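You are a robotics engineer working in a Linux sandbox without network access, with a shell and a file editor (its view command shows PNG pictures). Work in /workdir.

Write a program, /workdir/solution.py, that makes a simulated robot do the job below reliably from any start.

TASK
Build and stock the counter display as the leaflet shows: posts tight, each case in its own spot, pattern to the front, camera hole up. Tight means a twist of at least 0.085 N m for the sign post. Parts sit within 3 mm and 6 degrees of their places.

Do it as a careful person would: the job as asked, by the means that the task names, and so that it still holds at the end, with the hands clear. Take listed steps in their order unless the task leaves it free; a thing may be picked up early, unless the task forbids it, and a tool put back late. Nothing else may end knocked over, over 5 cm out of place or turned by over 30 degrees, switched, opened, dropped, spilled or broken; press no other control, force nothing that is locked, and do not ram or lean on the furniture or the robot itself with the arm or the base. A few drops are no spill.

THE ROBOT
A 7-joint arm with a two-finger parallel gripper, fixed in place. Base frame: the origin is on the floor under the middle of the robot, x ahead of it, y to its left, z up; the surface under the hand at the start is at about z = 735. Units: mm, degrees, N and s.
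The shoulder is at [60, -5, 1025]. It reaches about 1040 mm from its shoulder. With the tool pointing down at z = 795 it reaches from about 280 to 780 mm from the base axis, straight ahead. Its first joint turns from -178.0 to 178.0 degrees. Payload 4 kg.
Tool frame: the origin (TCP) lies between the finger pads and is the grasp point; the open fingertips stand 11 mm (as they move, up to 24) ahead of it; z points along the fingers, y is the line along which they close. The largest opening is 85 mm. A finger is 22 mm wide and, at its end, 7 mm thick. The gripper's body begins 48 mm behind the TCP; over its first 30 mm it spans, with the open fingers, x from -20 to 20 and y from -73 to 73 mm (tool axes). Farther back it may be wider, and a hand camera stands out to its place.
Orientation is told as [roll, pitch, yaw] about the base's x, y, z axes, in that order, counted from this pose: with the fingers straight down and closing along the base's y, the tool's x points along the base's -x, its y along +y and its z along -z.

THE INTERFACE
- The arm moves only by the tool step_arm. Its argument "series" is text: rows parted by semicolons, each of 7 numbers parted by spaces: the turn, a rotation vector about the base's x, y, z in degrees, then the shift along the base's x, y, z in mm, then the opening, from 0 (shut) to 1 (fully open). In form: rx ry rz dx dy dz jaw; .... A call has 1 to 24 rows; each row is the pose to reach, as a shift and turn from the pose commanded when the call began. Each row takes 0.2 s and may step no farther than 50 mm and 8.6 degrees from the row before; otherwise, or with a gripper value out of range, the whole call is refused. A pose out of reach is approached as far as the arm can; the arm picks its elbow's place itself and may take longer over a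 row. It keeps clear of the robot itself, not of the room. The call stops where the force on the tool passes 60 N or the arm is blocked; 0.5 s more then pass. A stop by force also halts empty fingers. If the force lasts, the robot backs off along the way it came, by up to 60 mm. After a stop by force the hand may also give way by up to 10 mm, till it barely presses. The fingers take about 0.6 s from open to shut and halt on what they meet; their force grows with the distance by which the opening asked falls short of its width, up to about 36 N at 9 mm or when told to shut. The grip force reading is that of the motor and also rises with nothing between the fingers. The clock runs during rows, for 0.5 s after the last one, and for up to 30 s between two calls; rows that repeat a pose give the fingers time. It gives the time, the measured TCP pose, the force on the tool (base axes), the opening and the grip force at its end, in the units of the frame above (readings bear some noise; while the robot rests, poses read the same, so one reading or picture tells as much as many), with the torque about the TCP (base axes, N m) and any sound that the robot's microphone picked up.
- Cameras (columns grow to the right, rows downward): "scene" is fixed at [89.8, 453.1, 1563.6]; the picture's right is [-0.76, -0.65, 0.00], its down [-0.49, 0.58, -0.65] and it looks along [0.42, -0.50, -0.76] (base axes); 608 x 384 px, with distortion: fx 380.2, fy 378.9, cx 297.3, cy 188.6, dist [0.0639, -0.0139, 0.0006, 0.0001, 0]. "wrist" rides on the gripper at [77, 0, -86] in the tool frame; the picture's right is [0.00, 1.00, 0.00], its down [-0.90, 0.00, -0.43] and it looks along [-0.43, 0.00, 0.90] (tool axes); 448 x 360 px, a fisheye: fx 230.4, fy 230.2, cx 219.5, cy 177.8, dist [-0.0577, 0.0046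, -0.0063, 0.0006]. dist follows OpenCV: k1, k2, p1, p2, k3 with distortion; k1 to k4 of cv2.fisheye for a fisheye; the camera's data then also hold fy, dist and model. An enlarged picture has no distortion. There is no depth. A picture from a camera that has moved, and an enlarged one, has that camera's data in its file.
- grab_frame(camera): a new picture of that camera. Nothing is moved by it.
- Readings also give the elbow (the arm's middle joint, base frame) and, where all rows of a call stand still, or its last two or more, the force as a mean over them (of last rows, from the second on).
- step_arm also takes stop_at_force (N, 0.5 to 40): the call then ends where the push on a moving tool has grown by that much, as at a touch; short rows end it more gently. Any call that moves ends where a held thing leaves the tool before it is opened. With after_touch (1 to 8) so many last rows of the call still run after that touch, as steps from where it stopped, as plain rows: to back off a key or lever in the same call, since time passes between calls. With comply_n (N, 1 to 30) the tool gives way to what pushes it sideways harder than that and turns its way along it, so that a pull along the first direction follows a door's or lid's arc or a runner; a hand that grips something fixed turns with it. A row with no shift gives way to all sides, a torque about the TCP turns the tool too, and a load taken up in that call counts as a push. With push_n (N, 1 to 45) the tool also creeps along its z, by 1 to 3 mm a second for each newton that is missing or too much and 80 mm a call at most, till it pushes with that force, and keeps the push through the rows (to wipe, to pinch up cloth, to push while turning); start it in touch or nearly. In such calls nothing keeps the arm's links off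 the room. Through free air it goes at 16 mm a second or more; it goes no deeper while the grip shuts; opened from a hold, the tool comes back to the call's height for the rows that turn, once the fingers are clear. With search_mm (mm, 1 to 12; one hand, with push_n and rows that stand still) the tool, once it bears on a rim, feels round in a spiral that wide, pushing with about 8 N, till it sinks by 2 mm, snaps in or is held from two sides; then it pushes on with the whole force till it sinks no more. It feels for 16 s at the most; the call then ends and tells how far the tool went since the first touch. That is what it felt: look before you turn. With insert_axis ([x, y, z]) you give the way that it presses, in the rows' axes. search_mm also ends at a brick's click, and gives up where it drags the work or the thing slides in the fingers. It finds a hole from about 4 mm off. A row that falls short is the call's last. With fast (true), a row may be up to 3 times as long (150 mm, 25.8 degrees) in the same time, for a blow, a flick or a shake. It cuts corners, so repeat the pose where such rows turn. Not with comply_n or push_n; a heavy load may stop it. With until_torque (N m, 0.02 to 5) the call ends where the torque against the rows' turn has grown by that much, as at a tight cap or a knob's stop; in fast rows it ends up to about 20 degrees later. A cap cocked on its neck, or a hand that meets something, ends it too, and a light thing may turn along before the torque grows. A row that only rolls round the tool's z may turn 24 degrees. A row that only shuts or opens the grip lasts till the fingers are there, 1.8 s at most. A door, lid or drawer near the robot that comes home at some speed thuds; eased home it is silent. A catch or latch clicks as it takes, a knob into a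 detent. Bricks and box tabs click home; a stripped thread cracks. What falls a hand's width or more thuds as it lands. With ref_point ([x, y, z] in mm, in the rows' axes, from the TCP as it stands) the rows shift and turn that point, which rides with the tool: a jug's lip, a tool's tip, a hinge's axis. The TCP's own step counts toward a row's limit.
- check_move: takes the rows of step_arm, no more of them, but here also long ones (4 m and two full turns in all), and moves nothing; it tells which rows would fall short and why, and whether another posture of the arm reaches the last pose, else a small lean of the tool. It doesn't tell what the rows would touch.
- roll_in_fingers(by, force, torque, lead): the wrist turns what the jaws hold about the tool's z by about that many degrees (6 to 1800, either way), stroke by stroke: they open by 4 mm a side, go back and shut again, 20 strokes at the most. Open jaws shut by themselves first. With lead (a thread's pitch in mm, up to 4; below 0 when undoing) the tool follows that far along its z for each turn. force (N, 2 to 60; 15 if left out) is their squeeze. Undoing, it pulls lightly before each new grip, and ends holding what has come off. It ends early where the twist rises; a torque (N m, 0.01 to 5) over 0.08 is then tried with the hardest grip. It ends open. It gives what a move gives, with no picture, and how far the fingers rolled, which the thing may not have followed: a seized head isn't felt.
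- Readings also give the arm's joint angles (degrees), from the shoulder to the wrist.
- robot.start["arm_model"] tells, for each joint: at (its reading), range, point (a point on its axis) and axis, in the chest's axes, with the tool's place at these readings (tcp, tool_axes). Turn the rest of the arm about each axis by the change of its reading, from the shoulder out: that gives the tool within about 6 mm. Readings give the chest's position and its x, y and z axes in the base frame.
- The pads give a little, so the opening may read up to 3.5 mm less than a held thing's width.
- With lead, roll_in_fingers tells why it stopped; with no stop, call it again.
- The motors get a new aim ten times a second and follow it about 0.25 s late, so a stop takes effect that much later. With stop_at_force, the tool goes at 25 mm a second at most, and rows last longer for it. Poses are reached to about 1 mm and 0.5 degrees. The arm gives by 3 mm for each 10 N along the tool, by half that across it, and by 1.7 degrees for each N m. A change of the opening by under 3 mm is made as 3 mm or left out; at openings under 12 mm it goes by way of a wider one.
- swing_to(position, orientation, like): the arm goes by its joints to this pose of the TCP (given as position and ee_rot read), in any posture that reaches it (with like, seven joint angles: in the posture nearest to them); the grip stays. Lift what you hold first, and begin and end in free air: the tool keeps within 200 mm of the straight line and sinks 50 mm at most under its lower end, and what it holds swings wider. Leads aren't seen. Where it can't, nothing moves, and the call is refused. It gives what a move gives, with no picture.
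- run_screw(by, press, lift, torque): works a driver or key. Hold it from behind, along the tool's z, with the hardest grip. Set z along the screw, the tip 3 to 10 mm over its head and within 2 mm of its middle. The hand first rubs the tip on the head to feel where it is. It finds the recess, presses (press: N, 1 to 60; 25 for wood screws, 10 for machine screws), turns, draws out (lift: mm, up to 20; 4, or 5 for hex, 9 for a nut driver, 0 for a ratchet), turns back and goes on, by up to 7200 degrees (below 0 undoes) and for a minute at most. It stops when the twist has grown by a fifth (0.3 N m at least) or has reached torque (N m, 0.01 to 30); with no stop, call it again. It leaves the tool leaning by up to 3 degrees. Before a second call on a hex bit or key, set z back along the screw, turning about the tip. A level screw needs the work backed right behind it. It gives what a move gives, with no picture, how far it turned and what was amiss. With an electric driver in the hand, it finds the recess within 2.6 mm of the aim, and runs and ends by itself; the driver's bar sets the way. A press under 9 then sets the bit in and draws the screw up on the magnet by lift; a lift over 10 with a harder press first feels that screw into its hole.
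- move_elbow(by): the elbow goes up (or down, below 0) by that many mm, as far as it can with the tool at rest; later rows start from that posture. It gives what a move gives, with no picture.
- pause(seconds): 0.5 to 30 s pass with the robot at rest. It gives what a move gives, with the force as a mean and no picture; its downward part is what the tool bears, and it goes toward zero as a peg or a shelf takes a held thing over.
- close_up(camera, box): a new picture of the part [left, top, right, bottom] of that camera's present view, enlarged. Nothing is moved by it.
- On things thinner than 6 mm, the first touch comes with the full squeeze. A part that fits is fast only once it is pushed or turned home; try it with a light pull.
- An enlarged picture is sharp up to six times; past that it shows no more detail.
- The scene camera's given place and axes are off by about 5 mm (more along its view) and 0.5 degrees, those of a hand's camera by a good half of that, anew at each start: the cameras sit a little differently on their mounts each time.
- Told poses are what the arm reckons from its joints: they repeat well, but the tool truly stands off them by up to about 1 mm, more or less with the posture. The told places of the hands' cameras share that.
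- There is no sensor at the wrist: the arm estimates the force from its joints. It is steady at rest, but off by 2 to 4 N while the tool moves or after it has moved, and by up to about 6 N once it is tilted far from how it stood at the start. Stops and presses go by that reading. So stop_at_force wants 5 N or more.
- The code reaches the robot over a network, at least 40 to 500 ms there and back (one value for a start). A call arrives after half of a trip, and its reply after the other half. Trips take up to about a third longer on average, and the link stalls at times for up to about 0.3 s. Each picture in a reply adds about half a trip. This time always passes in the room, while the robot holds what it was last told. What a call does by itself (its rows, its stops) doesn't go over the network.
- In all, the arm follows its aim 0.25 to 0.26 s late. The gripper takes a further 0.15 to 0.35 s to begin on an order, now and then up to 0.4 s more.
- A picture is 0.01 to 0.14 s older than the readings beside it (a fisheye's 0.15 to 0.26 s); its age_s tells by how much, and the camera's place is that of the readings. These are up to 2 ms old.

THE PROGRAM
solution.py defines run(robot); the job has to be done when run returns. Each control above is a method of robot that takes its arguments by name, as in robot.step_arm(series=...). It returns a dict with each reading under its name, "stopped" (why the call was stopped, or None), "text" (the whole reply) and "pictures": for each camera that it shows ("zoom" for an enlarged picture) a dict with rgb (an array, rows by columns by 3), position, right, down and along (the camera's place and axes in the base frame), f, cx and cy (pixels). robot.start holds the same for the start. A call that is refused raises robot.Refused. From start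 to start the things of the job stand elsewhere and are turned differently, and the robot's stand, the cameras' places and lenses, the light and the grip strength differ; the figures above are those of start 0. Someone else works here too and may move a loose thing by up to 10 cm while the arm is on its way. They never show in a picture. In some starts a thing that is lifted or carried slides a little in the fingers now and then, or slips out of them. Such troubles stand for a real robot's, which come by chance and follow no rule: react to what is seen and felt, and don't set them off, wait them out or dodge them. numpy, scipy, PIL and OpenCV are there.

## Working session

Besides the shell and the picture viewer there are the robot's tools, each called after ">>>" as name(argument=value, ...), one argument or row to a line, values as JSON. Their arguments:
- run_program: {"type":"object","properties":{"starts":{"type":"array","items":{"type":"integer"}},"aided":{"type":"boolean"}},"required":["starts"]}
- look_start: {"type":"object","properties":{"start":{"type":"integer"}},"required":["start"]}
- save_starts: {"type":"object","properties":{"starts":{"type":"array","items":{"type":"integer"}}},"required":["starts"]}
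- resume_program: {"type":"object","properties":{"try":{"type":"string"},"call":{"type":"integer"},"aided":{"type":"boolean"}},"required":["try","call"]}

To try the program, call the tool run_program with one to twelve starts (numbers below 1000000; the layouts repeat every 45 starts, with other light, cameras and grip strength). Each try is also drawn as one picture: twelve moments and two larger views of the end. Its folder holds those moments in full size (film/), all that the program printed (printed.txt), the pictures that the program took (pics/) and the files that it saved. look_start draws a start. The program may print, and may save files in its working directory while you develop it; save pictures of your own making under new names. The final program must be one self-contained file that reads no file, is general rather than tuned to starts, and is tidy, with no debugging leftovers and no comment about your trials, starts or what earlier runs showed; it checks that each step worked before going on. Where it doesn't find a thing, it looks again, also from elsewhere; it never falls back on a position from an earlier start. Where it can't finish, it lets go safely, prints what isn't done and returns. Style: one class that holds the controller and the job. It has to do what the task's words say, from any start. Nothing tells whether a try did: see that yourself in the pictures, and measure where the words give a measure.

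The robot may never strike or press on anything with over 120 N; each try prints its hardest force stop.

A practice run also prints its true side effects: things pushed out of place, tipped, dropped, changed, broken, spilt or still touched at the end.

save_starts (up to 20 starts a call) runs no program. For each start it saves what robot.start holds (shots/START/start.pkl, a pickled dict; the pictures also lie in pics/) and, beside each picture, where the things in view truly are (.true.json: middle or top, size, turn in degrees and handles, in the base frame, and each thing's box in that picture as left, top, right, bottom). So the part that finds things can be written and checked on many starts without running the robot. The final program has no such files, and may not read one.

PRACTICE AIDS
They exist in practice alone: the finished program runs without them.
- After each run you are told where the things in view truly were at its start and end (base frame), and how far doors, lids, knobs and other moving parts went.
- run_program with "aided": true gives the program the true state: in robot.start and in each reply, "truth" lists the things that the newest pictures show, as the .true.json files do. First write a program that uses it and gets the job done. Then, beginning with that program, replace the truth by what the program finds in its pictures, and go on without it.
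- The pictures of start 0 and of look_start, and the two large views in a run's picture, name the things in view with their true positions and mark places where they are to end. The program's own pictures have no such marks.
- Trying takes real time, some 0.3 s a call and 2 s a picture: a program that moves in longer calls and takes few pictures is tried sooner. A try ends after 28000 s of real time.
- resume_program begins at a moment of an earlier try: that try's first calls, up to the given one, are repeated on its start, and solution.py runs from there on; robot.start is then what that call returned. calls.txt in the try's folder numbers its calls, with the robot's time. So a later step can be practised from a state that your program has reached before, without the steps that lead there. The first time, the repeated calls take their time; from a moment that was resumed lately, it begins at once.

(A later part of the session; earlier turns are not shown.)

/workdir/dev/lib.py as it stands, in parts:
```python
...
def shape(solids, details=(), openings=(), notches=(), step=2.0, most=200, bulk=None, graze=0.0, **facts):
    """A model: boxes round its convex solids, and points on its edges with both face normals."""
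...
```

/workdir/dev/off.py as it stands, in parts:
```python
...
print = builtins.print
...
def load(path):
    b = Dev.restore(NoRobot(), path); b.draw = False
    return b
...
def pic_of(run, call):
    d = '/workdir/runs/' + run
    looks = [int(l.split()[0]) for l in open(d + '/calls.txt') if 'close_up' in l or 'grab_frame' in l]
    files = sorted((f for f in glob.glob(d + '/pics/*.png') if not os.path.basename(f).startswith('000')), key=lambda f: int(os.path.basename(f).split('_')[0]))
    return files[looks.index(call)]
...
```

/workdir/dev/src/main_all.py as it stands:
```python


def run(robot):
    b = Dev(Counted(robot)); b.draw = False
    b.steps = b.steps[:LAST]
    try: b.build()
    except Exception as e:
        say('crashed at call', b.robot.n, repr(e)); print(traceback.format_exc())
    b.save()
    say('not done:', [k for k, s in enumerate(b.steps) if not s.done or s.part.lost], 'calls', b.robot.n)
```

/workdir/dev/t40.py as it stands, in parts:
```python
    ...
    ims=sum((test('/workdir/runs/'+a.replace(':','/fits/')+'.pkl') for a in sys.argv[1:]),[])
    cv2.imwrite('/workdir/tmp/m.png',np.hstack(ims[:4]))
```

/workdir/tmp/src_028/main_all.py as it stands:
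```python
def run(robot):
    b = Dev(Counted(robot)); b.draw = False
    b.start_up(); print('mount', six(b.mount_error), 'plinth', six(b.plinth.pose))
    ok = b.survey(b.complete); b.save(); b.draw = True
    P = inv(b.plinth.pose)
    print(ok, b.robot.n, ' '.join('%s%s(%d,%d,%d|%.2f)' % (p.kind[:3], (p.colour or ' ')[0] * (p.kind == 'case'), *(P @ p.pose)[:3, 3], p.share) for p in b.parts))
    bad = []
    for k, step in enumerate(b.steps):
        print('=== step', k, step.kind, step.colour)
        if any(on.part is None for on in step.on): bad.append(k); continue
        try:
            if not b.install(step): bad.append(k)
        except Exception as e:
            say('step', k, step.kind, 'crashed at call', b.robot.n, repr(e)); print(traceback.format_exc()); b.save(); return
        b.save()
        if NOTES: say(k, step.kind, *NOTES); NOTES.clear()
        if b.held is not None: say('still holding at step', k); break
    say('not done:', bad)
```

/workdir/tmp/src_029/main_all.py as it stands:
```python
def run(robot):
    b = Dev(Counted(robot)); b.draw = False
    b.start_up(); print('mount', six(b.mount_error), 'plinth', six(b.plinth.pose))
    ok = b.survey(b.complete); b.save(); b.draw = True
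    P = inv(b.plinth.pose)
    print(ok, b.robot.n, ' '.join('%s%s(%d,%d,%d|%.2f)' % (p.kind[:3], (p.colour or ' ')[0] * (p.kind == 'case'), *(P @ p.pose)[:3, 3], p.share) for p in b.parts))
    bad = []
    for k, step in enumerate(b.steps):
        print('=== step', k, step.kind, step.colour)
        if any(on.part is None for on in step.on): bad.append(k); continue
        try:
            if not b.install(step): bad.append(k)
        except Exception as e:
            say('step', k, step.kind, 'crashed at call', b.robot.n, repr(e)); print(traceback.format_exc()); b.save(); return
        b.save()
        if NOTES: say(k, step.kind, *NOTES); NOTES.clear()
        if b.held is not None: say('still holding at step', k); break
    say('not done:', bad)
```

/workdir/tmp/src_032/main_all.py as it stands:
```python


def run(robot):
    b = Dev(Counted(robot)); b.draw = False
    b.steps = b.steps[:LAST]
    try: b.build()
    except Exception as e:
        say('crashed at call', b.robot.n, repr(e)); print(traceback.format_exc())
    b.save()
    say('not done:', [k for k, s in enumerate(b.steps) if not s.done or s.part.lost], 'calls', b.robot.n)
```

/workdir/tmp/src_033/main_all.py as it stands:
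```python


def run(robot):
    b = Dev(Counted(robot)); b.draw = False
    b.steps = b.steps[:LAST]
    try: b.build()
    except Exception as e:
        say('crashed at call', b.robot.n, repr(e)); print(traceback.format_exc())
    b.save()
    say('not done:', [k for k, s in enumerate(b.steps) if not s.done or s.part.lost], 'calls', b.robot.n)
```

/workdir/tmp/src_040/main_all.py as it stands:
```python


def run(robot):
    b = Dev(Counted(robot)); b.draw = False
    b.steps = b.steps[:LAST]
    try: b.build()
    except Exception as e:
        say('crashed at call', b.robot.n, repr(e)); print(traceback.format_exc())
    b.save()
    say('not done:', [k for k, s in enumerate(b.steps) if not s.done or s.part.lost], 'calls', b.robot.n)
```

```bash
cd /workdir/dev; cat > t54.py <<'E'
from off import *
def looks(run): return [int(l.split()[0]) for l in open('/workdir/runs/' + run + '/calls.txt') if 'close_up' in l]
ims = []
for run, after in (('051_start96', 640), ('051_start97', 425), ('052_start26', 690), ('052_start26', 700), ('052_start26', 716), ('053_start27', 150)):
    c = [c for c in looks(run) if c > after][0]
    im = cv2.resize(cv2.imread(pic_of(run, c)), (480, 480)); cv2.putText(im, '%s %d' % (run, c), (5, 20), 0, 0.6, (0, 0, 255), 2); ims.append(im)
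cv2.imwrite('/workdir/tmp/m.png', np.vstack([np.hstack(ims[:3]), np.hstack(ims[3:])]))
E
python t54.py; cat /workdir/shots/0/*/000_wrist.true.json 2>/dev/null | head -c 300; ls /workdir/shots/0 /workdir/shots/0/pics; python - <<'E'
import json
for t in json.load(open('/workdir/shots/0/pics/000_scene.true.json')):
    if any(w in str(t) for w in ('card', 'sign', 'teal')): print(t)
E
```

```text
{"time_s": 0.0, "things": [{"name": "display plinth", "centre": [475.0, -95.0, 756.0], "size": [320.0, 170.0, 30.0], "yaw": -90.0, "tilt": 0, "foot_top_z": [741.0, 771.0], "box": [18, 92, 154, 183]}, {"name": "white riser", "centre": [285.0, -403.0, 774.0], "size": [18.0, 46.0, 67.0], "yaw": -167.0,/workdir/shots/0:
pics
start.pkl

/workdir/shots/0/pics:
000_scene.json
000_scene.png
000_scene.true.json
000_wrist.json
000_wrist.png
000_wrist.true.json
```

View /workdir/tmp/m.png

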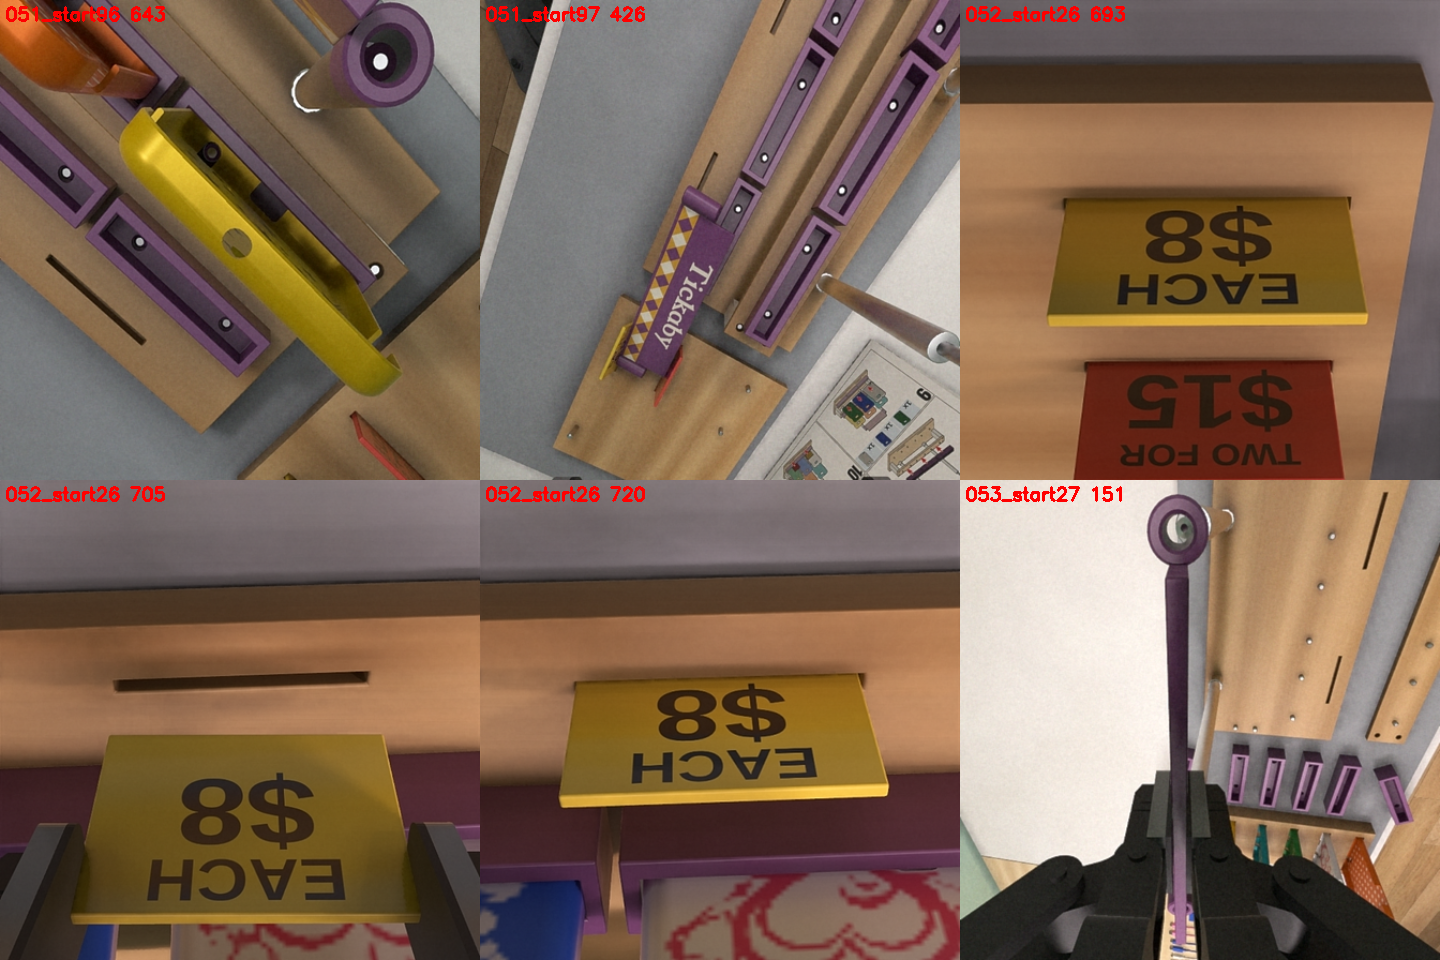

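```bash
cd /workdir/runs; for r in 033_start14 040_start63 045_start46; do echo == $r; grep -B12 -A1 "card: the part slipped out" $r/log.txt | grep -v "fit#" | cut -c1-200 | tail -5; grep "card: the part slipped out" -A400 $r/log.txt | grep "NOTE found\|^card:" | head -4; done; python - <<'E'
import json
for t in json.load(open('/workdir/shots/0/pics/000_scene.true.json'))['things']:
    if any(w in t['name'] for w in ('card', 'sign', 'teal')): print(t)
E
cd /workdir; python - <<'E'
import cv2, numpy as np, glob
ims=[]
for r in ('033_start14','040_start63','045_start46'):
    im=cv2.imread('/workdir/runs/%s/film.png'%r); h,w=im.shape[:2]; print(im.shape)
    ims.append(cv2.resize(im[int(h*0.58):], None, fx=0.8, fy=0.8))
cv2.imwrite('/workdir/tmp/m.png', np.vstack(ims))
E
```

```text
== 033_start14
  take card yellow hold [ 0.   -7.16 51.84 22.   -0.   90.  ] cost 5.4  tool [597.97  61.17 796.55  15.21 -15.23  44.8 ] j (array([ -2.36,  41.18,   0.  , 103.69,   0.  ,  25.32, -98.61]), np.float64(
  sank, left -0.9 F [2.0, -1.2, 0.3]
   [1006] step_arm stopped: stopped in row 9: the held thing left the tool; the commanded pose is now the measured one [597.7, 60.8, 823.0] [1.1, -0.3, -1.6]
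card: the part slipped out
== saved at call 1010 clock 1972.8 real 1034
card: the part slipped out
  NOTE found [239. -71. -11.] up [ 0.   -0.01  1.  ]
== 040_start63
  sank, left 0.6 F [-1.4, 0.1, 1.0]
  taken width 60.0 force [-0.8, -0.2, 0.3] [25.3, 39.8, 14.4, 95.3, -31.1, 34.5, -126.5]
   [1560] step_arm stopped: stopped in row 4: the held thing left the tool; the commanded pose is now the measured one [532.9, 175.8, 854.1] [-0.8, 0.2, -1.5]
card: the part slipped out
== saved at call 1564 clock 3923.1 real 2355
card: the part slipped out
  NOTE found [233. -35.  -1.] up [-0.01  1.    0.05]
card: the part cannot be gripped where it lies
  NOTE found [233. -35.  -1.] up [0.02 1.   0.05]
== 045_start46
  take card red hold [ 0.   -5.59 51.49 17.   -0.   90.  ] cost 11.2  tool [524.3  192.19 798.11  11.55 -11.72  44.78] j (array([  18.03,   37.14,    0.  ,  110.47,    0.  ,   18.99, -132.43]), np.flo
  sank, left -0.2 F [-1.0, 0.2, 1.1]
   [558] step_arm stopped: stopped in row 8: the held thing left the tool; the commanded pose is now the measured one [524.3, 192.3, 819.3] [-1.0, -0.7, -2.6]
card: the part slipped out
== saved at call 562 clock 1470.0 real 828
card: the part slipped out
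  NOTE found [240. -18. -13.] up [-0.01 -0.03  1.  ]
{'name': 'header sign', 'centre': [485.0, -450.0, 782.0], 'size': [185.0, 15.0, 50.0], 'yaw': 0.0, 'tilt': 0, 'foot_top_z': [757.0, 807.0], 'box': [361, 107, 414, 143]}
{'name': 'yellow price card', 'centre': [410.0, -335.0, 770.0], 'size': [60.0, 3.0, 46.0], 'yaw': -90.0, 'tilt': 0, 'foot_top_z': [747.0, 793.0], 'box': [381, 146, 395, 166]}
{'name': 'red offer card', 'centre': [460.0, -335.0, 770.0], 'size': [60.0, 3.0, 46.0], 'yaw': -90.0, 'tilt': 0, 'foot_top_z': [747.0, 793.0], 'box': [367, 138, 380, 159]}
{'name': 'teal wave phone case', 'centre': [453.0, 280.0, 822.0], 'size': [86.0, 149.0, 12.0], 'yaw': -90.0, 'tilt': 92, 'foot_top_z': [747.0, 896.0], 'box': [197, 256, 237, 314]}
(1000, 1280, 3)
(1000, 1280, 3)
(1000, 1280, 3)
```

View /workdir/tmp/m.png

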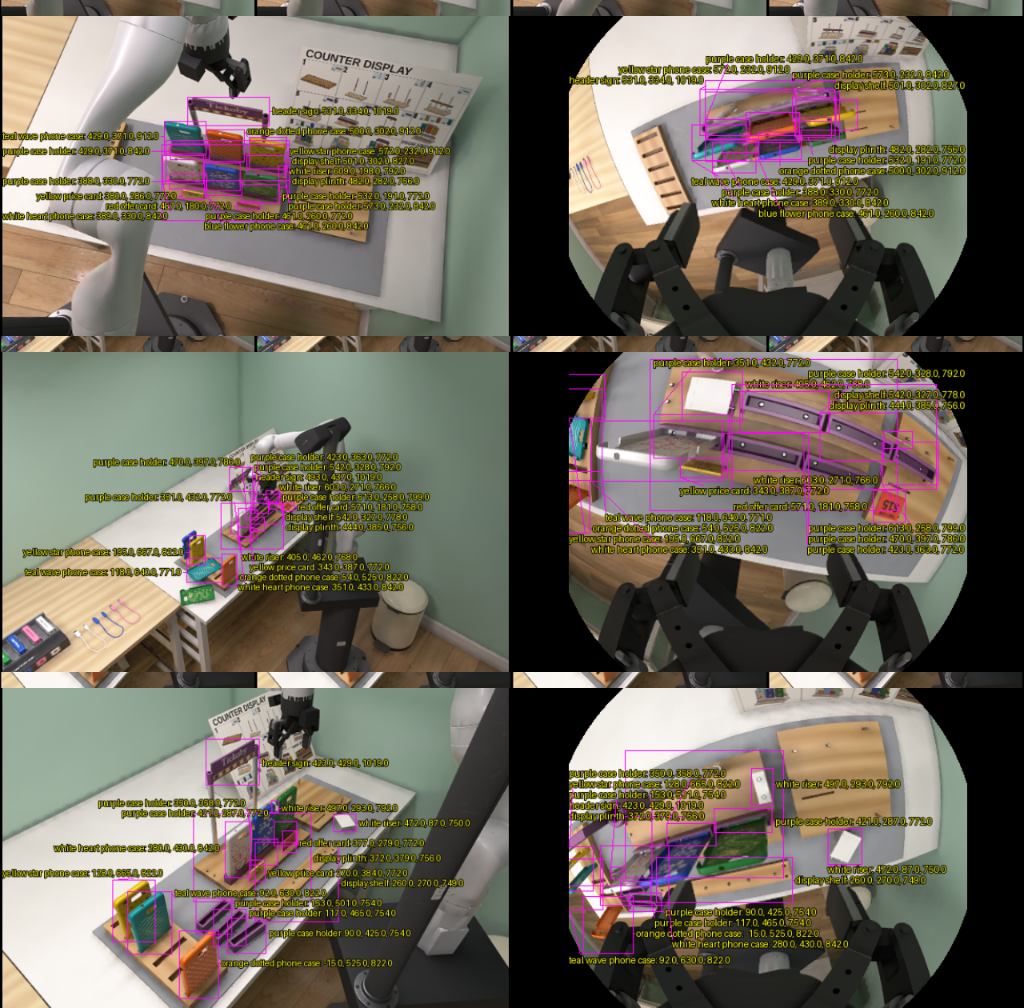

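```bash
cd /workdir/dev; ./mk.sh main_all.py
```

```text
(no output)
```

>>> run_program(
  starts=[101,102,103,104,105,106,107,108,109,65,69,72],
)

```text
start 101: the program ran to its end; ended at 2087 s after 915 calls; force stops 0; side effects: none; picture: runs/054_start101/film.png
truly, at the start (base frame, mm): display plinth middle [425.0, 5.0, 756.0], turned -90.0 degrees; white riser middle [238.0, -205.0, 774.0], turned -155.0 degrees; white riser middle [267.0, -271.0, 774.0], turned -67.0 degrees; display shelf middle [270.0, 5.0, 749.0], turned -90.0 degrees; header sign middle [435.0, -350.0, 782.0], turned 0.0 degrees; yellow price card middle [360.0, -235.0, 770.0], turned -90.0 degrees; red offer card middle [410.0, -235.0, 770.0], turned -90.0 degrees; purple case holder middle [255.0, 245.0, 754.0], turned -90.0 degrees; teal wave phone case middle [403.0, 380.0, 822.0], turned -90.0 degrees; purple case holder middle [305.0, 245.0, 754.0], turned -90.0 degrees; orange dotted phone case middle [253.0, 380.0, 822.0], turned -90.0 degrees; purple case holder middle [355.0, 245.0, 754.0], turned -90.0 degrees; yellow star phone case middle [453.0, 380.0, 822.0], turned -90.0 degrees; purple case holder middle [405.0, 245.0, 754.0], turned -90.0 degrees; white heart phone case middle [303.0, 380.0, 822.0], turned -90.0 degrees; purple case holder middle [497.0, 272.0, 754.0], turned 157.0 degrees
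truly, at the end (base frame, mm): display plinth middle [433.0, 7.0, 756.0], turned -89.0 degrees; white riser middle [459.0, 157.0, 792.0], turned -89.0 degrees; display shelf middle [462.0, 7.0, 827.0], turned -89.0 degrees; header sign middle [505.0, 8.0, 1019.0], turned 91.0 degrees; yellow price card middle [366.0, 81.0, 772.0], turned -89.0 degrees; red offer card middle [365.0, -70.0, 772.0], turned -89.0 degrees; purple case holder middle [405.0, -94.0, 772.0], turned -89.0 degrees; teal wave phone case middle [460.0, 107.0, 912.0], turned -89.0 degrees; purple case holder middle [404.0, 6.0, 772.0], turned -89.0 degrees; orange dotted phone case middle [461.0, 8.0, 912.0], turned -89.0 degrees; purple case holder middle [402.0, 107.0, 772.0], turned 91.0 degrees; yellow star phone case middle [464.0, -93.0, 912.0], turned -89.0 degrees; purple case holder middle [463.0, -93.0, 842.0], turned -89.0 degrees; white heart phone case middle [402.0, 106.0, 842.0], turned -89.0 degrees; purple case holder middle [462.0, 7.0, 842.0], turned 91.0 degrees; blue flower phone case middle [403.0, 6.0, 842.0], turned -89.0 degrees
3 riser [171] caught 6
4 shelf [224] caught 4
13 case [590] caught 8 [591] search>-4ok
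14 case [643] caught 14 [644] search>-0ok
18 card [803] search>-0ok
19 card [841] search>1 [853] caught 3 [866] search>0ok
not done: [] calls 915

start 102: the program ran to its end; ended at 1936 s after 861 calls; force stops 0; side effects: none; picture: runs/054_start102/film.png
truly, at the start (base frame, mm): display plinth middle [332.0, 410.0, 756.0], turned -45.0 degrees; white riser middle [268.0, 172.0, 774.0], turned -150.0 degrees; white riser middle [451.0, 35.0, 774.0], turned 73.0 degrees; display shelf middle [223.0, 301.0, 749.0], turned -45.0 degrees; header sign middle [590.0, 166.0, 782.0], turned 45.0 degrees; yellow price card middle [456.0, 194.0, 770.0], turned -45.0 degrees; red offer card middle [491.0, 230.0, 770.0], turned -45.0 degrees; purple case holder middle [42.0, 460.0, 754.0], turned -45.0 degrees; teal wave phone case middle [51.0, 660.0, 822.0], turned -45.0 degrees; purple case holder middle [78.0, 495.0, 754.0], turned -45.0 degrees; orange dotted phone case middle [-55.0, 553.0, 822.0], turned -45.0 degrees; purple case holder middle [113.0, 530.0, 754.0], turned -45.0 degrees; yellow star phone case middle [87.0, 695.0, 822.0], turned -45.0 degrees; purple case holder middle [148.0, 566.0, 754.0], turned -45.0 degrees; white heart phone case middle [-19.0, 589.0, 822.0], turned -45.0 degrees; purple case holder middle [192.0, 644.0, 754.0], turned -171.0 degrees
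truly, at the end (base frame, mm): display plinth middle [333.0, 411.0, 756.0], turned -45.0 degrees; white riser middle [246.0, 536.0, 792.0], turned 135.0 degrees; display shelf middle [353.0, 431.0, 827.0], turned 135.0 degrees; header sign middle [383.0, 462.0, 1019.0], turned 135.0 degrees; yellow price card middle [232.0, 414.0, 772.0], turned -45.0 degrees; red offer card middle [339.0, 310.0, 772.0], turned -45.0 degrees; purple case holder middle [241.0, 460.0, 772.0], turned 135.0 degrees; teal wave phone case middle [282.0, 502.0, 912.0], turned -45.0 degrees; purple case holder middle [425.0, 361.0, 842.0], turned -45.0 degrees; orange dotted phone case middle [354.0, 431.0, 912.0], turned -45.0 degrees; purple case holder middle [384.0, 319.0, 772.0], turned -45.0 degrees; yellow star phone case middle [425.0, 362.0, 912.0], turned -45.0 degrees; purple case holder middle [313.0, 390.0, 772.0], turned 135.0 degrees; white heart phone case middle [241.0, 460.0, 842.0], turned -45.0 degrees; purple case holder middle [282.0, 502.0, 842.0], turned -45.0 degrees; blue flower phone case middle [312.0, 390.0, 842.0], turned -45.0 degrees
8 holder [343] caught 4
14 case case: the rack was not seen
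18 card [770] search>1ok
19 card [813] search>0ok
not done: [] calls 861

start 103: the program ran to its end; ended at 1894 s after 794 calls; force stops 0; side effects: none; picture: runs/054_start103/film.png
truly, at the start (base frame, mm): display plinth middle [475.0, -95.0, 756.0], turned -90.0 degrees; white riser middle [280.0, -332.0, 774.0], turned -3.0 degrees; white riser middle [340.0, -478.0, 774.0], turned -24.0 degrees; display shelf middle [320.0, -95.0, 749.0], turned -90.0 degrees; header sign middle [485.0, -450.0, 782.0], turned 0.0 degrees; yellow price card middle [410.0, -335.0, 770.0], turned -90.0 degrees; red offer card middle [460.0, -335.0, 770.0], turned -90.0 degrees; purple case holder middle [305.0, 145.0, 754.0], turned -90.0 degrees; teal wave phone case middle [453.0, 280.0, 822.0], turned -90.0 degrees; purple case holder middle [355.0, 145.0, 754.0], turned -90.0 degrees; orange dotted phone case middle [303.0, 280.0, 822.0], turned -90.0 degrees; purple case holder middle [405.0, 145.0, 754.0], turned -90.0 degrees; yellow star phone case middle [503.0, 280.0, 822.0], turned -90.0 degrees; purple case holder middle [455.0, 145.0, 754.0], turned -90.0 degrees; white heart phone case middle [353.0, 280.0, 822.0], turned -90.0 degrees; purple case holder middle [634.0, -61.0, 748.0], turned -112.0 degrees
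truly, at the end (base frame, mm): display plinth middle [486.0, -93.0, 756.0], turned -92.0 degrees; white riser middle [521.0, 56.0, 792.0], turned 88.0 degrees; display shelf middle [515.0, -93.0, 827.0], turned 88.0 degrees; header sign middle [557.0, -96.0, 1019.0], turned 88.0 degrees; yellow price card middle [421.0, -15.0, 772.0], turned -93.0 degrees; red offer card middle [414.0, -165.0, 772.0], turned -93.0 degrees; purple case holder middle [452.0, -191.0, 772.0], turned -92.0 degrees; teal wave phone case middle [519.0, 7.0, 912.0], turned -92.0 degrees; purple case holder middle [456.0, -92.0, 772.0], turned -93.0 degrees; orange dotted phone case middle [514.0, -93.0, 912.0], turned -93.0 degrees; purple case holder middle [460.0, 8.0, 772.0], turned -92.0 degrees; yellow star phone case middle [510.0, -193.0, 912.0], turned -93.0 degrees; purple case holder middle [510.0, -193.0, 842.0], turned -93.0 degrees; white heart phone case middle [460.0, 8.0, 842.0], turned -92.0 degrees; purple case holder middle [519.0, 7.0, 842.0], turned 88.0 degrees; blue flower phone case middle [456.0, -92.0, 842.0], turned -93.0 degrees
13 case [514] caught 8 [515] search>-5ok
18 card [718] search>-0ok
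19 card [757] search>-0ok
not done: [] calls 794

start 104: the program ran to its end; ended at 1768 s after 831 calls; force stops 0; side effects: none; picture: runs/054_start104/film.png
truly, at the start (base frame, mm): display plinth middle [480.0, 279.0, 756.0], turned -45.0 degrees; white riser middle [583.0, -59.0, 774.0], turned 154.0 degrees; white riser middle [524.0, -36.0, 774.0], turned 110.0 degrees; display shelf middle [370.0, 170.0, 749.0], turned -45.0 degrees; header sign middle [738.0, 35.0, 782.0], turned 45.0 degrees; yellow price card middle [604.0, 63.0, 770.0], turned -45.0 degrees; red offer card middle [639.0, 99.0, 770.0], turned -45.0 degrees; purple case holder middle [197.0, 334.0, 754.0], turned 131.0 degrees; teal wave phone case middle [200.0, 529.0, 822.0], turned -45.0 degrees; purple case holder middle [226.0, 365.0, 754.0], turned -45.0 degrees; orange dotted phone case middle [94.0, 423.0, 822.0], turned -45.0 degrees; purple case holder middle [261.0, 400.0, 754.0], turned -45.0 degrees; yellow star phone case middle [235.0, 564.0, 822.0], turned -45.0 degrees; purple case holder middle [297.0, 435.0, 754.0], turned -45.0 degrees; white heart phone case middle [129.0, 459.0, 822.0], turned -45.0 degrees; purple case holder middle [574.0, 463.0, 748.0], turned 161.0 degrees
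truly, at the end (base frame, mm): display plinth middle [481.0, 280.0, 756.0], turned -45.0 degrees; white riser middle [396.0, 406.0, 792.0], turned -45.0 degrees; display shelf middle [501.0, 300.0, 827.0], turned 134.0 degrees; header sign middle [532.0, 330.0, 1019.0], turned 135.0 degrees; yellow price card middle [380.0, 285.0, 772.0], turned -45.0 degrees; red offer card middle [484.0, 178.0, 772.0], turned -45.0 degrees; purple case holder middle [460.0, 259.0, 772.0], turned -45.0 degrees; teal wave phone case middle [431.0, 371.0, 912.0], turned -46.0 degrees; purple case holder middle [530.0, 188.0, 772.0], turned 134.0 degrees; orange dotted phone case middle [500.0, 299.0, 912.0], turned -46.0 degrees; purple case holder middle [389.0, 329.0, 772.0], turned 135.0 degrees; yellow star phone case middle [571.0, 228.0, 912.0], turned -47.0 degrees; purple case holder middle [571.0, 228.0, 842.0], turned -46.0 degrees; white heart phone case middle [389.0, 329.0, 842.0], turned -46.0 degrees; purple case holder middle [430.0, 371.0, 842.0], turned 135.0 degrees; blue flower phone case middle [460.0, 258.0, 842.0], turned -45.0 degrees
1 post [88] caught 12 [99] caught 12 [110] caught 12 [121] caught 12
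7 holder [349] slid [ 3.   0.1 -1.8 -0.1  6.2 -0.1]
12 case [533] caught 15 [534] search>-1ok
14 case [620] caught 12 [621] search>-1ok
18 card [765] search>-0ok
19 card [794] search>1ok
not done: [] calls 831

start 105: the program ran to its end; ended at 2393 s after 989 calls; force stops 0; side effects: none; picture: runs/054_start105/film.png
truly, at the start (base frame, mm): display plinth middle [425.0, -145.0, 756.0], turned -90.0 degrees; white riser middle [295.0, -385.0, 774.0], turned -176.0 degrees; white riser middle [279.0, -513.0, 774.0], turned 135.0 degrees; display shelf middle [294.0, -152.0, 749.0], turned -91.0 degrees; header sign middle [435.0, -500.0, 782.0], turned 0.0 degrees; yellow price card middle [360.0, -385.0, 770.0], turned -90.0 degrees; red offer card middle [410.0, -385.0, 770.0], turned -90.0 degrees; purple case holder middle [255.0, 95.0, 754.0], turned -90.0 degrees; teal wave phone case middle [403.0, 230.0, 822.0], turned -90.0 degrees; purple case holder middle [305.0, 95.0, 754.0], turned -90.0 degrees; orange dotted phone case middle [253.0, 230.0, 822.0], turned -90.0 degrees; purple case holder middle [355.0, 95.0, 754.0], turned -90.0 degrees; yellow star phone case middle [453.0, 230.0, 822.0], turned -90.0 degrees; purple case holder middle [405.0, 95.0, 754.0], turned -90.0 degrees; white heart phone case middle [303.0, 230.0, 822.0], turned -90.0 degrees; purple case holder middle [505.0, 112.0, 754.0], turned -161.0 degrees
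truly, at the end (base frame, mm): display plinth middle [426.0, -145.0, 756.0], turned -90.0 degrees; white riser middle [453.0, 6.0, 792.0], turned -90.0 degrees; white riser middle [454.0, -295.0, 792.0], turned 90.0 degrees; display shelf middle [454.0, -144.0, 827.0], turned 90.0 degrees; header sign middle [498.0, -144.0, 1019.0], turned 90.0 degrees; yellow price card middle [358.0, -70.0, 772.0], turned -90.0 degrees; red offer card middle [358.0, -220.0, 772.0], turned -90.0 degrees; purple case holder middle [397.0, -245.0, 772.0], turned 90.0 degrees; teal wave phone case middle [453.0, -44.0, 912.0], turned -90.0 degrees; purple case holder middle [396.0, -145.0, 772.0], turned 90.0 degrees; orange dotted phone case middle [453.0, -144.0, 912.0], turned -90.0 degrees; purple case holder middle [396.0, -45.0, 772.0], turned -90.0 degrees; yellow star phone case middle [454.0, -244.0, 912.0], turned -89.0 degrees; purple case holder middle [454.0, -244.0, 842.0], turned -89.0 degrees; white heart phone case middle [396.0, -45.0, 842.0], turned -90.0 degrees; purple case holder middle [453.0, -144.0, 842.0], turned -90.0 degrees
2 riser [117] slid [  1.5   0.1 -11.8  -0.1  -0.1   0.1]
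6 holder [254] LEFT holder: the part slipped out
6 holder [264] found [-215.   93.   -5.] up [-0.03  1.    0.03]
6 holder [282] cost 241 parks [293] LEFT holder: the part slipped out
6 holder [303] found [-200.   -2.    6.] up [-0.23  0.97  0.04]
6 holder [320] cost 283 parks [335] caught 16 [346] cost 277 parks [363] caught 14 [376] cost 165 parks [392] caught 15
10 holder [566] caught 3 [579] caught 4
12 case [663] caught 14 [664] search>-1ok
16 case [815] slid [-1.8 -0.4 -0.9  0.6  6.1  1.4]
18 card [907] search>1ok
19 card [939] search>1ok
not done: [] calls 989

start 106: the program ran to its end; ended at 2090 s after 832 calls; force stops 0; side effects: none; picture: runs/054_start106/film.png
truly, at the start (base frame, mm): display plinth middle [439.0, 316.0, 756.0], turned -45.0 degrees; white riser middle [529.0, -11.0, 774.0], turned 150.0 degrees; display shelf middle [329.0, 206.0, 749.0], turned -45.0 degrees; header sign middle [697.0, 71.0, 782.0], turned 45.0 degrees; yellow price card middle [562.0, 100.0, 770.0], turned -45.0 degrees; red offer card middle [598.0, 135.0, 770.0], turned -45.0 degrees; purple case holder middle [147.0, 346.0, 754.0], turned -56.0 degrees; teal wave phone case middle [159.0, 566.0, 822.0], turned -45.0 degrees; purple case holder middle [185.0, 401.0, 754.0], turned -45.0 degrees; orange dotted phone case middle [53.0, 460.0, 822.0], turned -45.0 degrees; purple case holder middle [228.0, 427.0, 754.0], turned 124.0 degrees; yellow star phone case middle [195.0, 601.0, 822.0], turned -45.0 degrees; purple case holder middle [256.0, 472.0, 754.0], turned -45.0 degrees; white heart phone case middle [88.0, 495.0, 822.0], turned -45.0 degrees; purple case holder middle [429.0, 561.0, 751.0], turned 21.0 degrees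; blue flower phone case middle [230.0, 636.0, 822.0], turned -45.0 degrees
truly, at the end (base frame, mm): display plinth middle [440.0, 318.0, 756.0], turned -44.0 degrees; white riser middle [353.0, 443.0, 792.0], turned -44.0 degrees; display shelf middle [460.0, 338.0, 827.0], turned 136.0 degrees; header sign middle [490.0, 370.0, 1019.0], turned 136.0 degrees; yellow price card middle [339.0, 322.0, 772.0], turned -44.0 degrees; red offer card middle [446.0, 216.0, 772.0], turned -44.0 degrees; purple case holder middle [532.0, 268.0, 842.0], turned -45.0 degrees; teal wave phone case middle [389.0, 408.0, 912.0], turned -44.0 degrees; purple case holder middle [348.0, 366.0, 772.0], turned -44.0 degrees; orange dotted phone case middle [460.0, 338.0, 912.0], turned -44.0 degrees; purple case holder middle [420.0, 296.0, 772.0], turned 135.0 degrees; yellow star phone case middle [532.0, 268.0, 912.0], turned -45.0 degrees; purple case holder middle [490.0, 226.0, 772.0], turned 135.0 degrees; white heart phone case middle [348.0, 367.0, 842.0], turned -44.0 degrees; purple case holder middle [389.0, 408.0, 842.0], turned -44.0 degrees; blue flower phone case middle [419.0, 296.0, 842.0], turned -45.0 degrees
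5 holder holder: the fingers did not close on the part
17 case [689] caught 18
18 card [739] search>0ok
19 card [776] search>-0ok
not done: [] calls 832

start 107: the program ran to its end; ended at 1765 s after 799 calls; force stops 0; side effects: none; picture: runs/054_start107/film.png
truly, at the start (base frame, mm): display plinth middle [475.0, -95.0, 756.0], turned -90.0 degrees; white riser middle [272.0, -364.0, 774.0], turned -174.0 degrees; white riser middle [351.0, -363.0, 774.0], turned 164.0 degrees; display shelf middle [327.0, -124.0, 749.0], turned -97.0 degrees; header sign middle [485.0, -450.0, 782.0], turned 0.0 degrees; yellow price card middle [410.0, -335.0, 770.0], turned -90.0 degrees; red offer card middle [460.0, -335.0, 770.0], turned -90.0 degrees; purple case holder middle [305.0, 145.0, 754.0], turned -90.0 degrees; teal wave phone case middle [453.0, 280.0, 822.0], turned -90.0 degrees; purple case holder middle [355.0, 145.0, 754.0], turned -90.0 degrees; orange dotted phone case middle [303.0, 280.0, 822.0], turned -90.0 degrees; purple case holder middle [405.0, 145.0, 754.0], turned -90.0 degrees; yellow star phone case middle [503.0, 280.0, 822.0], turned -90.0 degrees; purple case holder middle [455.0, 145.0, 754.0], turned -90.0 degrees; white heart phone case middle [353.0, 280.0, 822.0], turned -90.0 degrees; purple case holder middle [682.0, 102.0, 748.0], turned 14.0 degrees
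truly, at the end (base frame, mm): display plinth middle [477.0, -94.0, 756.0], turned -89.0 degrees; white riser middle [507.0, -244.0, 792.0], turned 91.0 degrees; white riser middle [503.0, 56.0, 792.0], turned -89.0 degrees; display shelf middle [505.0, -93.0, 827.0], turned 91.0 degrees; header sign middle [549.0, -94.0, 1019.0], turned 91.0 degrees; yellow price card middle [408.0, -21.0, 772.0], turned -90.0 degrees; red offer card middle [411.0, -170.0, 772.0], turned -89.0 degrees; purple case holder middle [447.0, -95.0, 772.0], turned 90.0 degrees; teal wave phone case middle [504.0, 7.0, 912.0], turned -89.0 degrees; purple case holder middle [446.0, 5.0, 772.0], turned -89.0 degrees; orange dotted phone case middle [505.0, -94.0, 912.0], turned -89.0 degrees; purple case holder middle [506.0, -194.0, 842.0], turned -90.0 degrees; yellow star phone case middle [506.0, -194.0, 912.0], turned -90.0 degrees; purple case holder middle [505.0, -94.0, 842.0], turned -89.0 degrees; white heart phone case middle [446.0, 5.0, 842.0], turned -89.0 degrees; purple case holder middle [504.0, 7.0, 842.0], turned 90.0 degrees
0 post post: the part slid down
0 post [53] caught 13
1 post [107] slid [  0.5  -0.2 -13.6  -0.   -0.1   0. ]
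12 case [488] slid [ 0.6  0.2 -0.2 -0.5  4.2 -1.1]
13 case [533] caught 6 [534] search>-6ok
18 card [719] slid [-0.2  0.8 -5.3 -0.2 -0.  -0.1] [728] search>1ok
19 card [762] search>-0ok
not done: [] calls 799

start 108: the program ran to its end; ended at 1836 s after 854 calls; force stops 0; side effects: none; picture: runs/054_start108/film.png
truly, at the start (base frame, mm): display plinth middle [441.0, 383.0, 756.0], turned -45.0 degrees; white riser middle [467.0, 76.0, 774.0], turned -47.0 degrees; white riser middle [549.0, 68.0, 774.0], turned -25.0 degrees; display shelf middle [332.0, 273.0, 749.0], turned -45.0 degrees; header sign middle [700.0, 139.0, 782.0], turned 45.0 degrees; yellow price card middle [565.0, 167.0, 770.0], turned -45.0 degrees; red offer card middle [601.0, 203.0, 770.0], turned -45.0 degrees; purple case holder middle [151.0, 432.0, 754.0], turned -45.0 degrees; teal wave phone case middle [160.0, 632.0, 822.0], turned -45.0 degrees; purple case holder middle [186.0, 467.0, 754.0], turned -45.0 degrees; orange dotted phone case middle [54.0, 525.0, 822.0], turned -45.0 degrees; purple case holder middle [222.0, 502.0, 754.0], turned -45.0 degrees; yellow star phone case middle [195.0, 667.0, 822.0], turned -45.0 degrees; purple case holder middle [270.0, 561.0, 754.0], turned 69.0 degrees; white heart phone case middle [89.0, 561.0, 822.0], turned -45.0 degrees; purple case holder middle [569.0, 546.0, 748.0], turned -123.0 degrees
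truly, at the end (base frame, mm): display plinth middle [442.0, 384.0, 756.0], turned -45.0 degrees; white riser middle [354.0, 509.0, 792.0], turned 135.0 degrees; white riser middle [568.0, 298.0, 792.0], turned -45.0 degrees; display shelf middle [461.0, 404.0, 827.0], turned 135.0 degrees; header sign middle [492.0, 435.0, 1019.0], turned 135.0 degrees; yellow price card middle [340.0, 387.0, 772.0], turned -45.0 degrees; red offer card middle [447.0, 282.0, 772.0], turned -45.0 degrees; purple case holder middle [420.0, 362.0, 772.0], turned 135.0 degrees; teal wave phone case middle [389.0, 474.0, 912.0], turned -45.0 degrees; purple case holder middle [350.0, 432.0, 772.0], turned -44.0 degrees; orange dotted phone case middle [460.0, 404.0, 912.0], turned -45.0 degrees; purple case holder middle [532.0, 333.0, 842.0], turned -45.0 degrees; yellow star phone case middle [532.0, 333.0, 912.0], turned -45.0 degrees; purple case holder middle [460.0, 404.0, 842.0], turned -45.0 degrees; white heart phone case middle [350.0, 432.0, 842.0], turned -44.0 degrees; purple case holder middle [389.0, 474.0, 842.0], turned 135.0 degrees
1 post [86] caught 12 [97] caught 12 [109] caught 12
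10 holder [428] cost 176 parks [443] caught 14
13 case [572] caught 16 [586] caught 11 [587] search>-4ok
18 card [782] search>0ok
19 card [817] search>-0ok
not done: [] calls 854

start 109: the program ran to its end; ended at 1841 s after 828 calls; force stops 0; side effects: none; picture: runs/054_start109/film.png
truly, at the start (base frame, mm): display plinth middle [403.0, 339.0, 756.0], turned -45.0 degrees; white riser middle [470.0, 74.0, 774.0], turned 23.0 degrees; white riser middle [518.0, -42.0, 774.0], turned -176.0 degrees; display shelf middle [293.0, 230.0, 749.0], turned -45.0 degrees; header sign middle [661.0, 95.0, 782.0], turned 45.0 degrees; yellow price card middle [527.0, 124.0, 770.0], turned -45.0 degrees; red offer card middle [562.0, 159.0, 770.0], turned -45.0 degrees; purple case holder middle [113.0, 389.0, 754.0], turned -45.0 degrees; teal wave phone case middle [122.0, 589.0, 822.0], turned -45.0 degrees; purple case holder middle [148.0, 424.0, 754.0], turned -45.0 degrees; orange dotted phone case middle [16.0, 483.0, 822.0], turned -45.0 degrees; purple case holder middle [184.0, 460.0, 754.0], turned -45.0 degrees; yellow star phone case middle [158.0, 624.0, 822.0], turned -45.0 degrees; purple case holder middle [219.0, 495.0, 754.0], turned -45.0 degrees; white heart phone case middle [51.0, 518.0, 822.0], turned -45.0 degrees; purple case holder middle [515.0, 509.0, 748.0], turned 34.0 degrees
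truly, at the end (base frame, mm): display plinth middle [405.0, 341.0, 756.0], turned -45.0 degrees; white riser middle [318.0, 467.0, 792.0], turned 135.0 degrees; display shelf middle [425.0, 362.0, 827.0], turned 135.0 degrees; header sign middle [455.0, 392.0, 1019.0], turned 135.0 degrees; yellow price card middle [303.0, 345.0, 772.0], turned -45.0 degrees; red offer card middle [410.0, 239.0, 772.0], turned -45.0 degrees; purple case holder middle [455.0, 250.0, 772.0], turned 135.0 degrees; teal wave phone case middle [354.0, 433.0, 912.0], turned -45.0 degrees; purple case holder middle [383.0, 320.0, 772.0], turned -45.0 degrees; orange dotted phone case middle [424.0, 361.0, 912.0], turned -44.0 degrees; purple case holder middle [312.0, 391.0, 772.0], turned 136.0 degrees; yellow star phone case middle [496.0, 291.0, 912.0], turned -45.0 degrees; purple case holder middle [496.0, 291.0, 842.0], turned -45.0 degrees; white heart phone case middle [313.0, 390.0, 842.0], turned -44.0 degrees; purple case holder middle [424.0, 362.0, 842.0], turned 136.0 degrees; blue flower phone case middle [383.0, 320.0, 842.0], turned -45.0 degrees
4 shelf [175] LEFT shelf: the part slipped out
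4 shelf [184] found [  -1. -156.  -18.] up [0. 0. 1.]
6 holder holder: the fingers did not close on the part
12 case [514] slid [ 6.8 -0.  -3.8 -0.   9.3 -0.5]
13 case [558] caught 10 [559] search>-6ok
18 card [745] slid [-0.   1.1 -5.  -0.  -0.   0. ] [755] search>0ok
19 card [787] search>0ok
not done: [] calls 828

start 65: the program ran to its end; ended at 1916 s after 882 calls; force stops 0; side effects: none; picture: runs/054_start65/film.png
truly, at the start (base frame, mm): display plinth middle [425.0, -45.0, 756.0], turned -90.0 degrees; white riser middle [287.0, -415.0, 774.0], turned -105.0 degrees; white riser middle [247.0, -292.0, 774.0], turned 167.0 degrees; display shelf middle [270.0, -45.0, 749.0], turned -90.0 degrees; header sign middle [435.0, -400.0, 782.0], turned 0.0 degrees; yellow price card middle [360.0, -285.0, 770.0], turned -90.0 degrees; red offer card middle [410.0, -285.0, 770.0], turned -90.0 degrees; purple case holder middle [255.0, 195.0, 754.0], turned -90.0 degrees; teal wave phone case middle [403.0, 330.0, 822.0], turned -90.0 degrees; purple case holder middle [305.0, 195.0, 754.0], turned -90.0 degrees; orange dotted phone case middle [253.0, 330.0, 822.0], turned -90.0 degrees; purple case holder middle [355.0, 195.0, 754.0], turned -90.0 degrees; yellow star phone case middle [453.0, 330.0, 822.0], turned -90.0 degrees; purple case holder middle [405.0, 195.0, 754.0], turned -90.0 degrees; white heart phone case middle [303.0, 330.0, 822.0], turned -90.0 degrees; purple case holder middle [592.0, -64.0, 748.0], turned 96.0 degrees
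truly, at the end (base frame, mm): display plinth middle [426.0, -44.0, 756.0], turned -90.0 degrees; white riser middle [454.0, -194.0, 792.0], turned -90.0 degrees; white riser middle [454.0, 106.0, 792.0], turned -90.0 degrees; display shelf middle [454.0, -44.0, 827.0], turned 90.0 degrees; header sign middle [497.0, -45.0, 1019.0], turned 90.0 degrees; yellow price card middle [358.0, 31.0, 772.0], turned -90.0 degrees; red offer card middle [358.0, -120.0, 772.0], turned -90.0 degrees; purple case holder middle [396.0, -144.0, 772.0], turned -90.0 degrees; teal wave phone case middle [453.0, 56.0, 912.0], turned -89.0 degrees; purple case holder middle [395.0, -44.0, 772.0], turned -90.0 degrees; orange dotted phone case middle [454.0, -43.0, 912.0], turned -90.0 degrees; purple case holder middle [396.0, 56.0, 772.0], turned 90.0 degrees; yellow star phone case middle [454.0, -143.0, 912.0], turned -89.0 degrees; purple case holder middle [454.0, -143.0, 842.0], turned -90.0 degrees; white heart phone case middle [395.0, 55.0, 842.0], turned -90.0 degrees; purple case holder middle [454.0, -43.0, 842.0], turned 90.0 degrees
0 post post: the part slid down
0 post [53] caught 20
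12 case [522] caught 14 [523] search>-2ok
13 case [564] caught 11 [565] search>-5ok
14 case [616] caught 15 [617] search>-0ok
15 case [643] slid [ 1.  -0.3 -0.1 -0.9  4.2 -1. ]
16 case [686] slid [-0.2  0.1 -0.5  0.4  3.   1.3] case: the plinth was not seen
16 case [731] found [ -1. -32.   9.] up [-0.01 -0.01  1.  ]
18 card [784] slid [ 0.1 -1.4 -6.1 -0.1 -4.  -0. ] [792] search>-0ok
19 card [828] search>-0ok
not done: [] calls 882

start 69: the program ran to its end; ended at 1795 s after 847 calls; force stops 0; side effects: none; picture: runs/054_start69/film.png
truly, at the start (base frame, mm): display plinth middle [504.0, 316.0, 756.0], turned -44.0 degrees; white riser middle [549.0, -18.0, 774.0], turned 45.0 degrees; white riser middle [604.0, -52.0, 774.0], turned -94.0 degrees; display shelf middle [396.0, 205.0, 749.0], turned -44.0 degrees; header sign middle [765.0, 74.0, 782.0], turned 46.0 degrees; yellow price card middle [630.0, 101.0, 770.0], turned -44.0 degrees; red offer card middle [665.0, 137.0, 770.0], turned -44.0 degrees; purple case holder middle [214.0, 363.0, 754.0], turned -44.0 degrees; teal wave phone case middle [221.0, 563.0, 822.0], turned -44.0 degrees; purple case holder middle [249.0, 398.0, 754.0], turned -44.0 degrees; orange dotted phone case middle [116.0, 456.0, 822.0], turned -44.0 degrees; purple case holder middle [284.0, 434.0, 754.0], turned -44.0 degrees; yellow star phone case middle [256.0, 598.0, 822.0], turned -44.0 degrees; purple case holder middle [319.0, 470.0, 754.0], turned -44.0 degrees; white heart phone case middle [151.0, 491.0, 822.0], turned -44.0 degrees; purple case holder middle [577.0, 442.0, 752.0], turned 99.0 degrees
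truly, at the end (base frame, mm): display plinth middle [506.0, 317.0, 756.0], turned -44.0 degrees; white riser middle [417.0, 441.0, 792.0], turned 136.0 degrees; white riser middle [634.0, 234.0, 792.0], turned 137.0 degrees; display shelf middle [526.0, 337.0, 827.0], turned 137.0 degrees; header sign middle [556.0, 369.0, 1019.0], turned 136.0 degrees; yellow price card middle [406.0, 319.0, 772.0], turned -44.0 degrees; red offer card middle [514.0, 215.0, 772.0], turned -44.0 degrees; purple case holder middle [599.0, 268.0, 842.0], turned -43.0 degrees; teal wave phone case middle [453.0, 406.0, 912.0], turned -43.0 degrees; purple case holder middle [526.0, 337.0, 842.0], turned 137.0 degrees; orange dotted phone case middle [526.0, 336.0, 912.0], turned -43.0 degrees; purple case holder middle [413.0, 365.0, 772.0], turned 136.0 degrees; yellow star phone case middle [598.0, 268.0, 912.0], turned -43.0 degrees; purple case holder middle [486.0, 295.0, 772.0], turned 136.0 degrees; white heart phone case middle [414.0, 364.0, 842.0], turned -44.0 degrees; purple case holder middle [453.0, 406.0, 842.0], turned -43.0 degrees
3 riser [157] caught 3
6 holder [271] slid [ 0.2 -0.3 -9.5  0.3 -0.1 -0.2]
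9 holder [382] slid [ 0.7 -0.  -3.   0.  -0.   0. ]
13 case [529] caught 13 [535] slid [-0.5  0.1  0.7  0.3  3.5  0.1]
18 card [741] search>-1ok
19 card [769] caught 8 [781] search>-0ok
not done: [] calls 847

start 72: the program ran to its end; ended at 2144 s after 832 calls; force stops 0; side effects: none; picture: runs/054_start72/film.png
truly, at the start (base frame, mm): display plinth middle [509.0, 375.0, 756.0], turned -45.0 degrees; white riser middle [540.0, 83.0, 774.0], turned 77.0 degrees; white riser middle [623.0, 60.0, 774.0], turned 86.0 degrees; display shelf middle [400.0, 265.0, 749.0], turned -45.0 degrees; header sign middle [767.0, 131.0, 782.0], turned 45.0 degrees; yellow price card middle [633.0, 159.0, 770.0], turned -45.0 degrees; red offer card middle [668.0, 194.0, 770.0], turned -45.0 degrees; purple case holder middle [197.0, 412.0, 754.0], turned 167.0 degrees; teal wave phone case middle [228.0, 624.0, 822.0], turned -45.0 degrees; purple case holder middle [255.0, 460.0, 754.0], turned -45.0 degrees; orange dotted phone case middle [122.0, 518.0, 822.0], turned -45.0 degrees; purple case holder middle [290.0, 495.0, 754.0], turned -45.0 degrees; yellow star phone case middle [264.0, 660.0, 822.0], turned -45.0 degrees; purple case holder middle [325.0, 530.0, 754.0], turned -45.0 degrees; white heart phone case middle [158.0, 553.0, 822.0], turned -45.0 degrees; purple case holder middle [361.0, 566.0, 754.0], turned -45.0 degrees
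truly, at the end (base frame, mm): display plinth middle [509.0, 375.0, 756.0], turned -45.0 degrees; white riser middle [423.0, 501.0, 792.0], turned -45.0 degrees; white riser middle [636.0, 289.0, 792.0], turned -45.0 degrees; display shelf middle [529.0, 395.0, 827.0], turned 135.0 degrees; header sign middle [560.0, 426.0, 1019.0], turned 135.0 degrees; yellow price card middle [408.0, 380.0, 772.0], turned -45.0 degrees; red offer card middle [513.0, 274.0, 772.0], turned -45.0 degrees; purple case holder middle [529.0, 395.0, 842.0], turned -45.0 degrees; teal wave phone case middle [459.0, 466.0, 912.0], turned -44.0 degrees; purple case holder middle [600.0, 324.0, 842.0], turned -45.0 degrees; orange dotted phone case middle [529.0, 394.0, 912.0], turned -45.0 degrees; purple case holder middle [417.0, 425.0, 772.0], turned 135.0 degrees; yellow star phone case middle [600.0, 324.0, 912.0], turned -45.0 degrees; purple case holder middle [488.0, 354.0, 772.0], turned -45.0 degrees; white heart phone case middle [417.0, 424.0, 842.0], turned -45.0 degrees; purple case holder middle [559.0, 284.0, 772.0], turned -45.0 degrees
1 post [86] caught 12
12 case [494] caught 15 [495] search>-0ok
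16 case [657] caught 4 [658] search>-0ok
18 card [746] search>-0ok
19 card [779] search>1ok
not done: [] calls 832
```

```bash
cd /workdir/runs/054_start72; ls; ls film | head -20; tail -3 calls.txt; grep -rl "truly" . 2>/dev/null | head; grep -n "rolled\|torque" log.txt | cut -c1-220 | head -20
```

```text
calls.txt
film
film.png
fits
log.txt
moves.txt
ov
pics
printed.txt
solution.py
st
00_0s.png
01_42s.png
02_90s.png
03_133s.png
04_299s.png
05_496s.png
06_758s.png
07_1042s.png
08_1351s.png
09_1577s.png
10_1860s.png
11_2144s.png
830 2140.8 s step_arm
831 2142.9 s step_arm
832 2144.3 s step_arm
./solution.py
105:   [57] rolled 720.0 0.1
106:   [58] rolled 684.0 0.0
107:   [58] roll_in_fingers stopped: the twist at the wrist rose to the torque asked for [498.1, 485.8, 982.7] [2.8, 0.1, -0.1]
134:   [102] rolled 720.0 0.0
135:   [103] rolled 683.0 0.1
136:   [103] roll_in_fingers stopped: the twist at the wrist rose to the torque asked for [619.0, 365.9, 982.1] [2.0, 2.8, -0.7]
```

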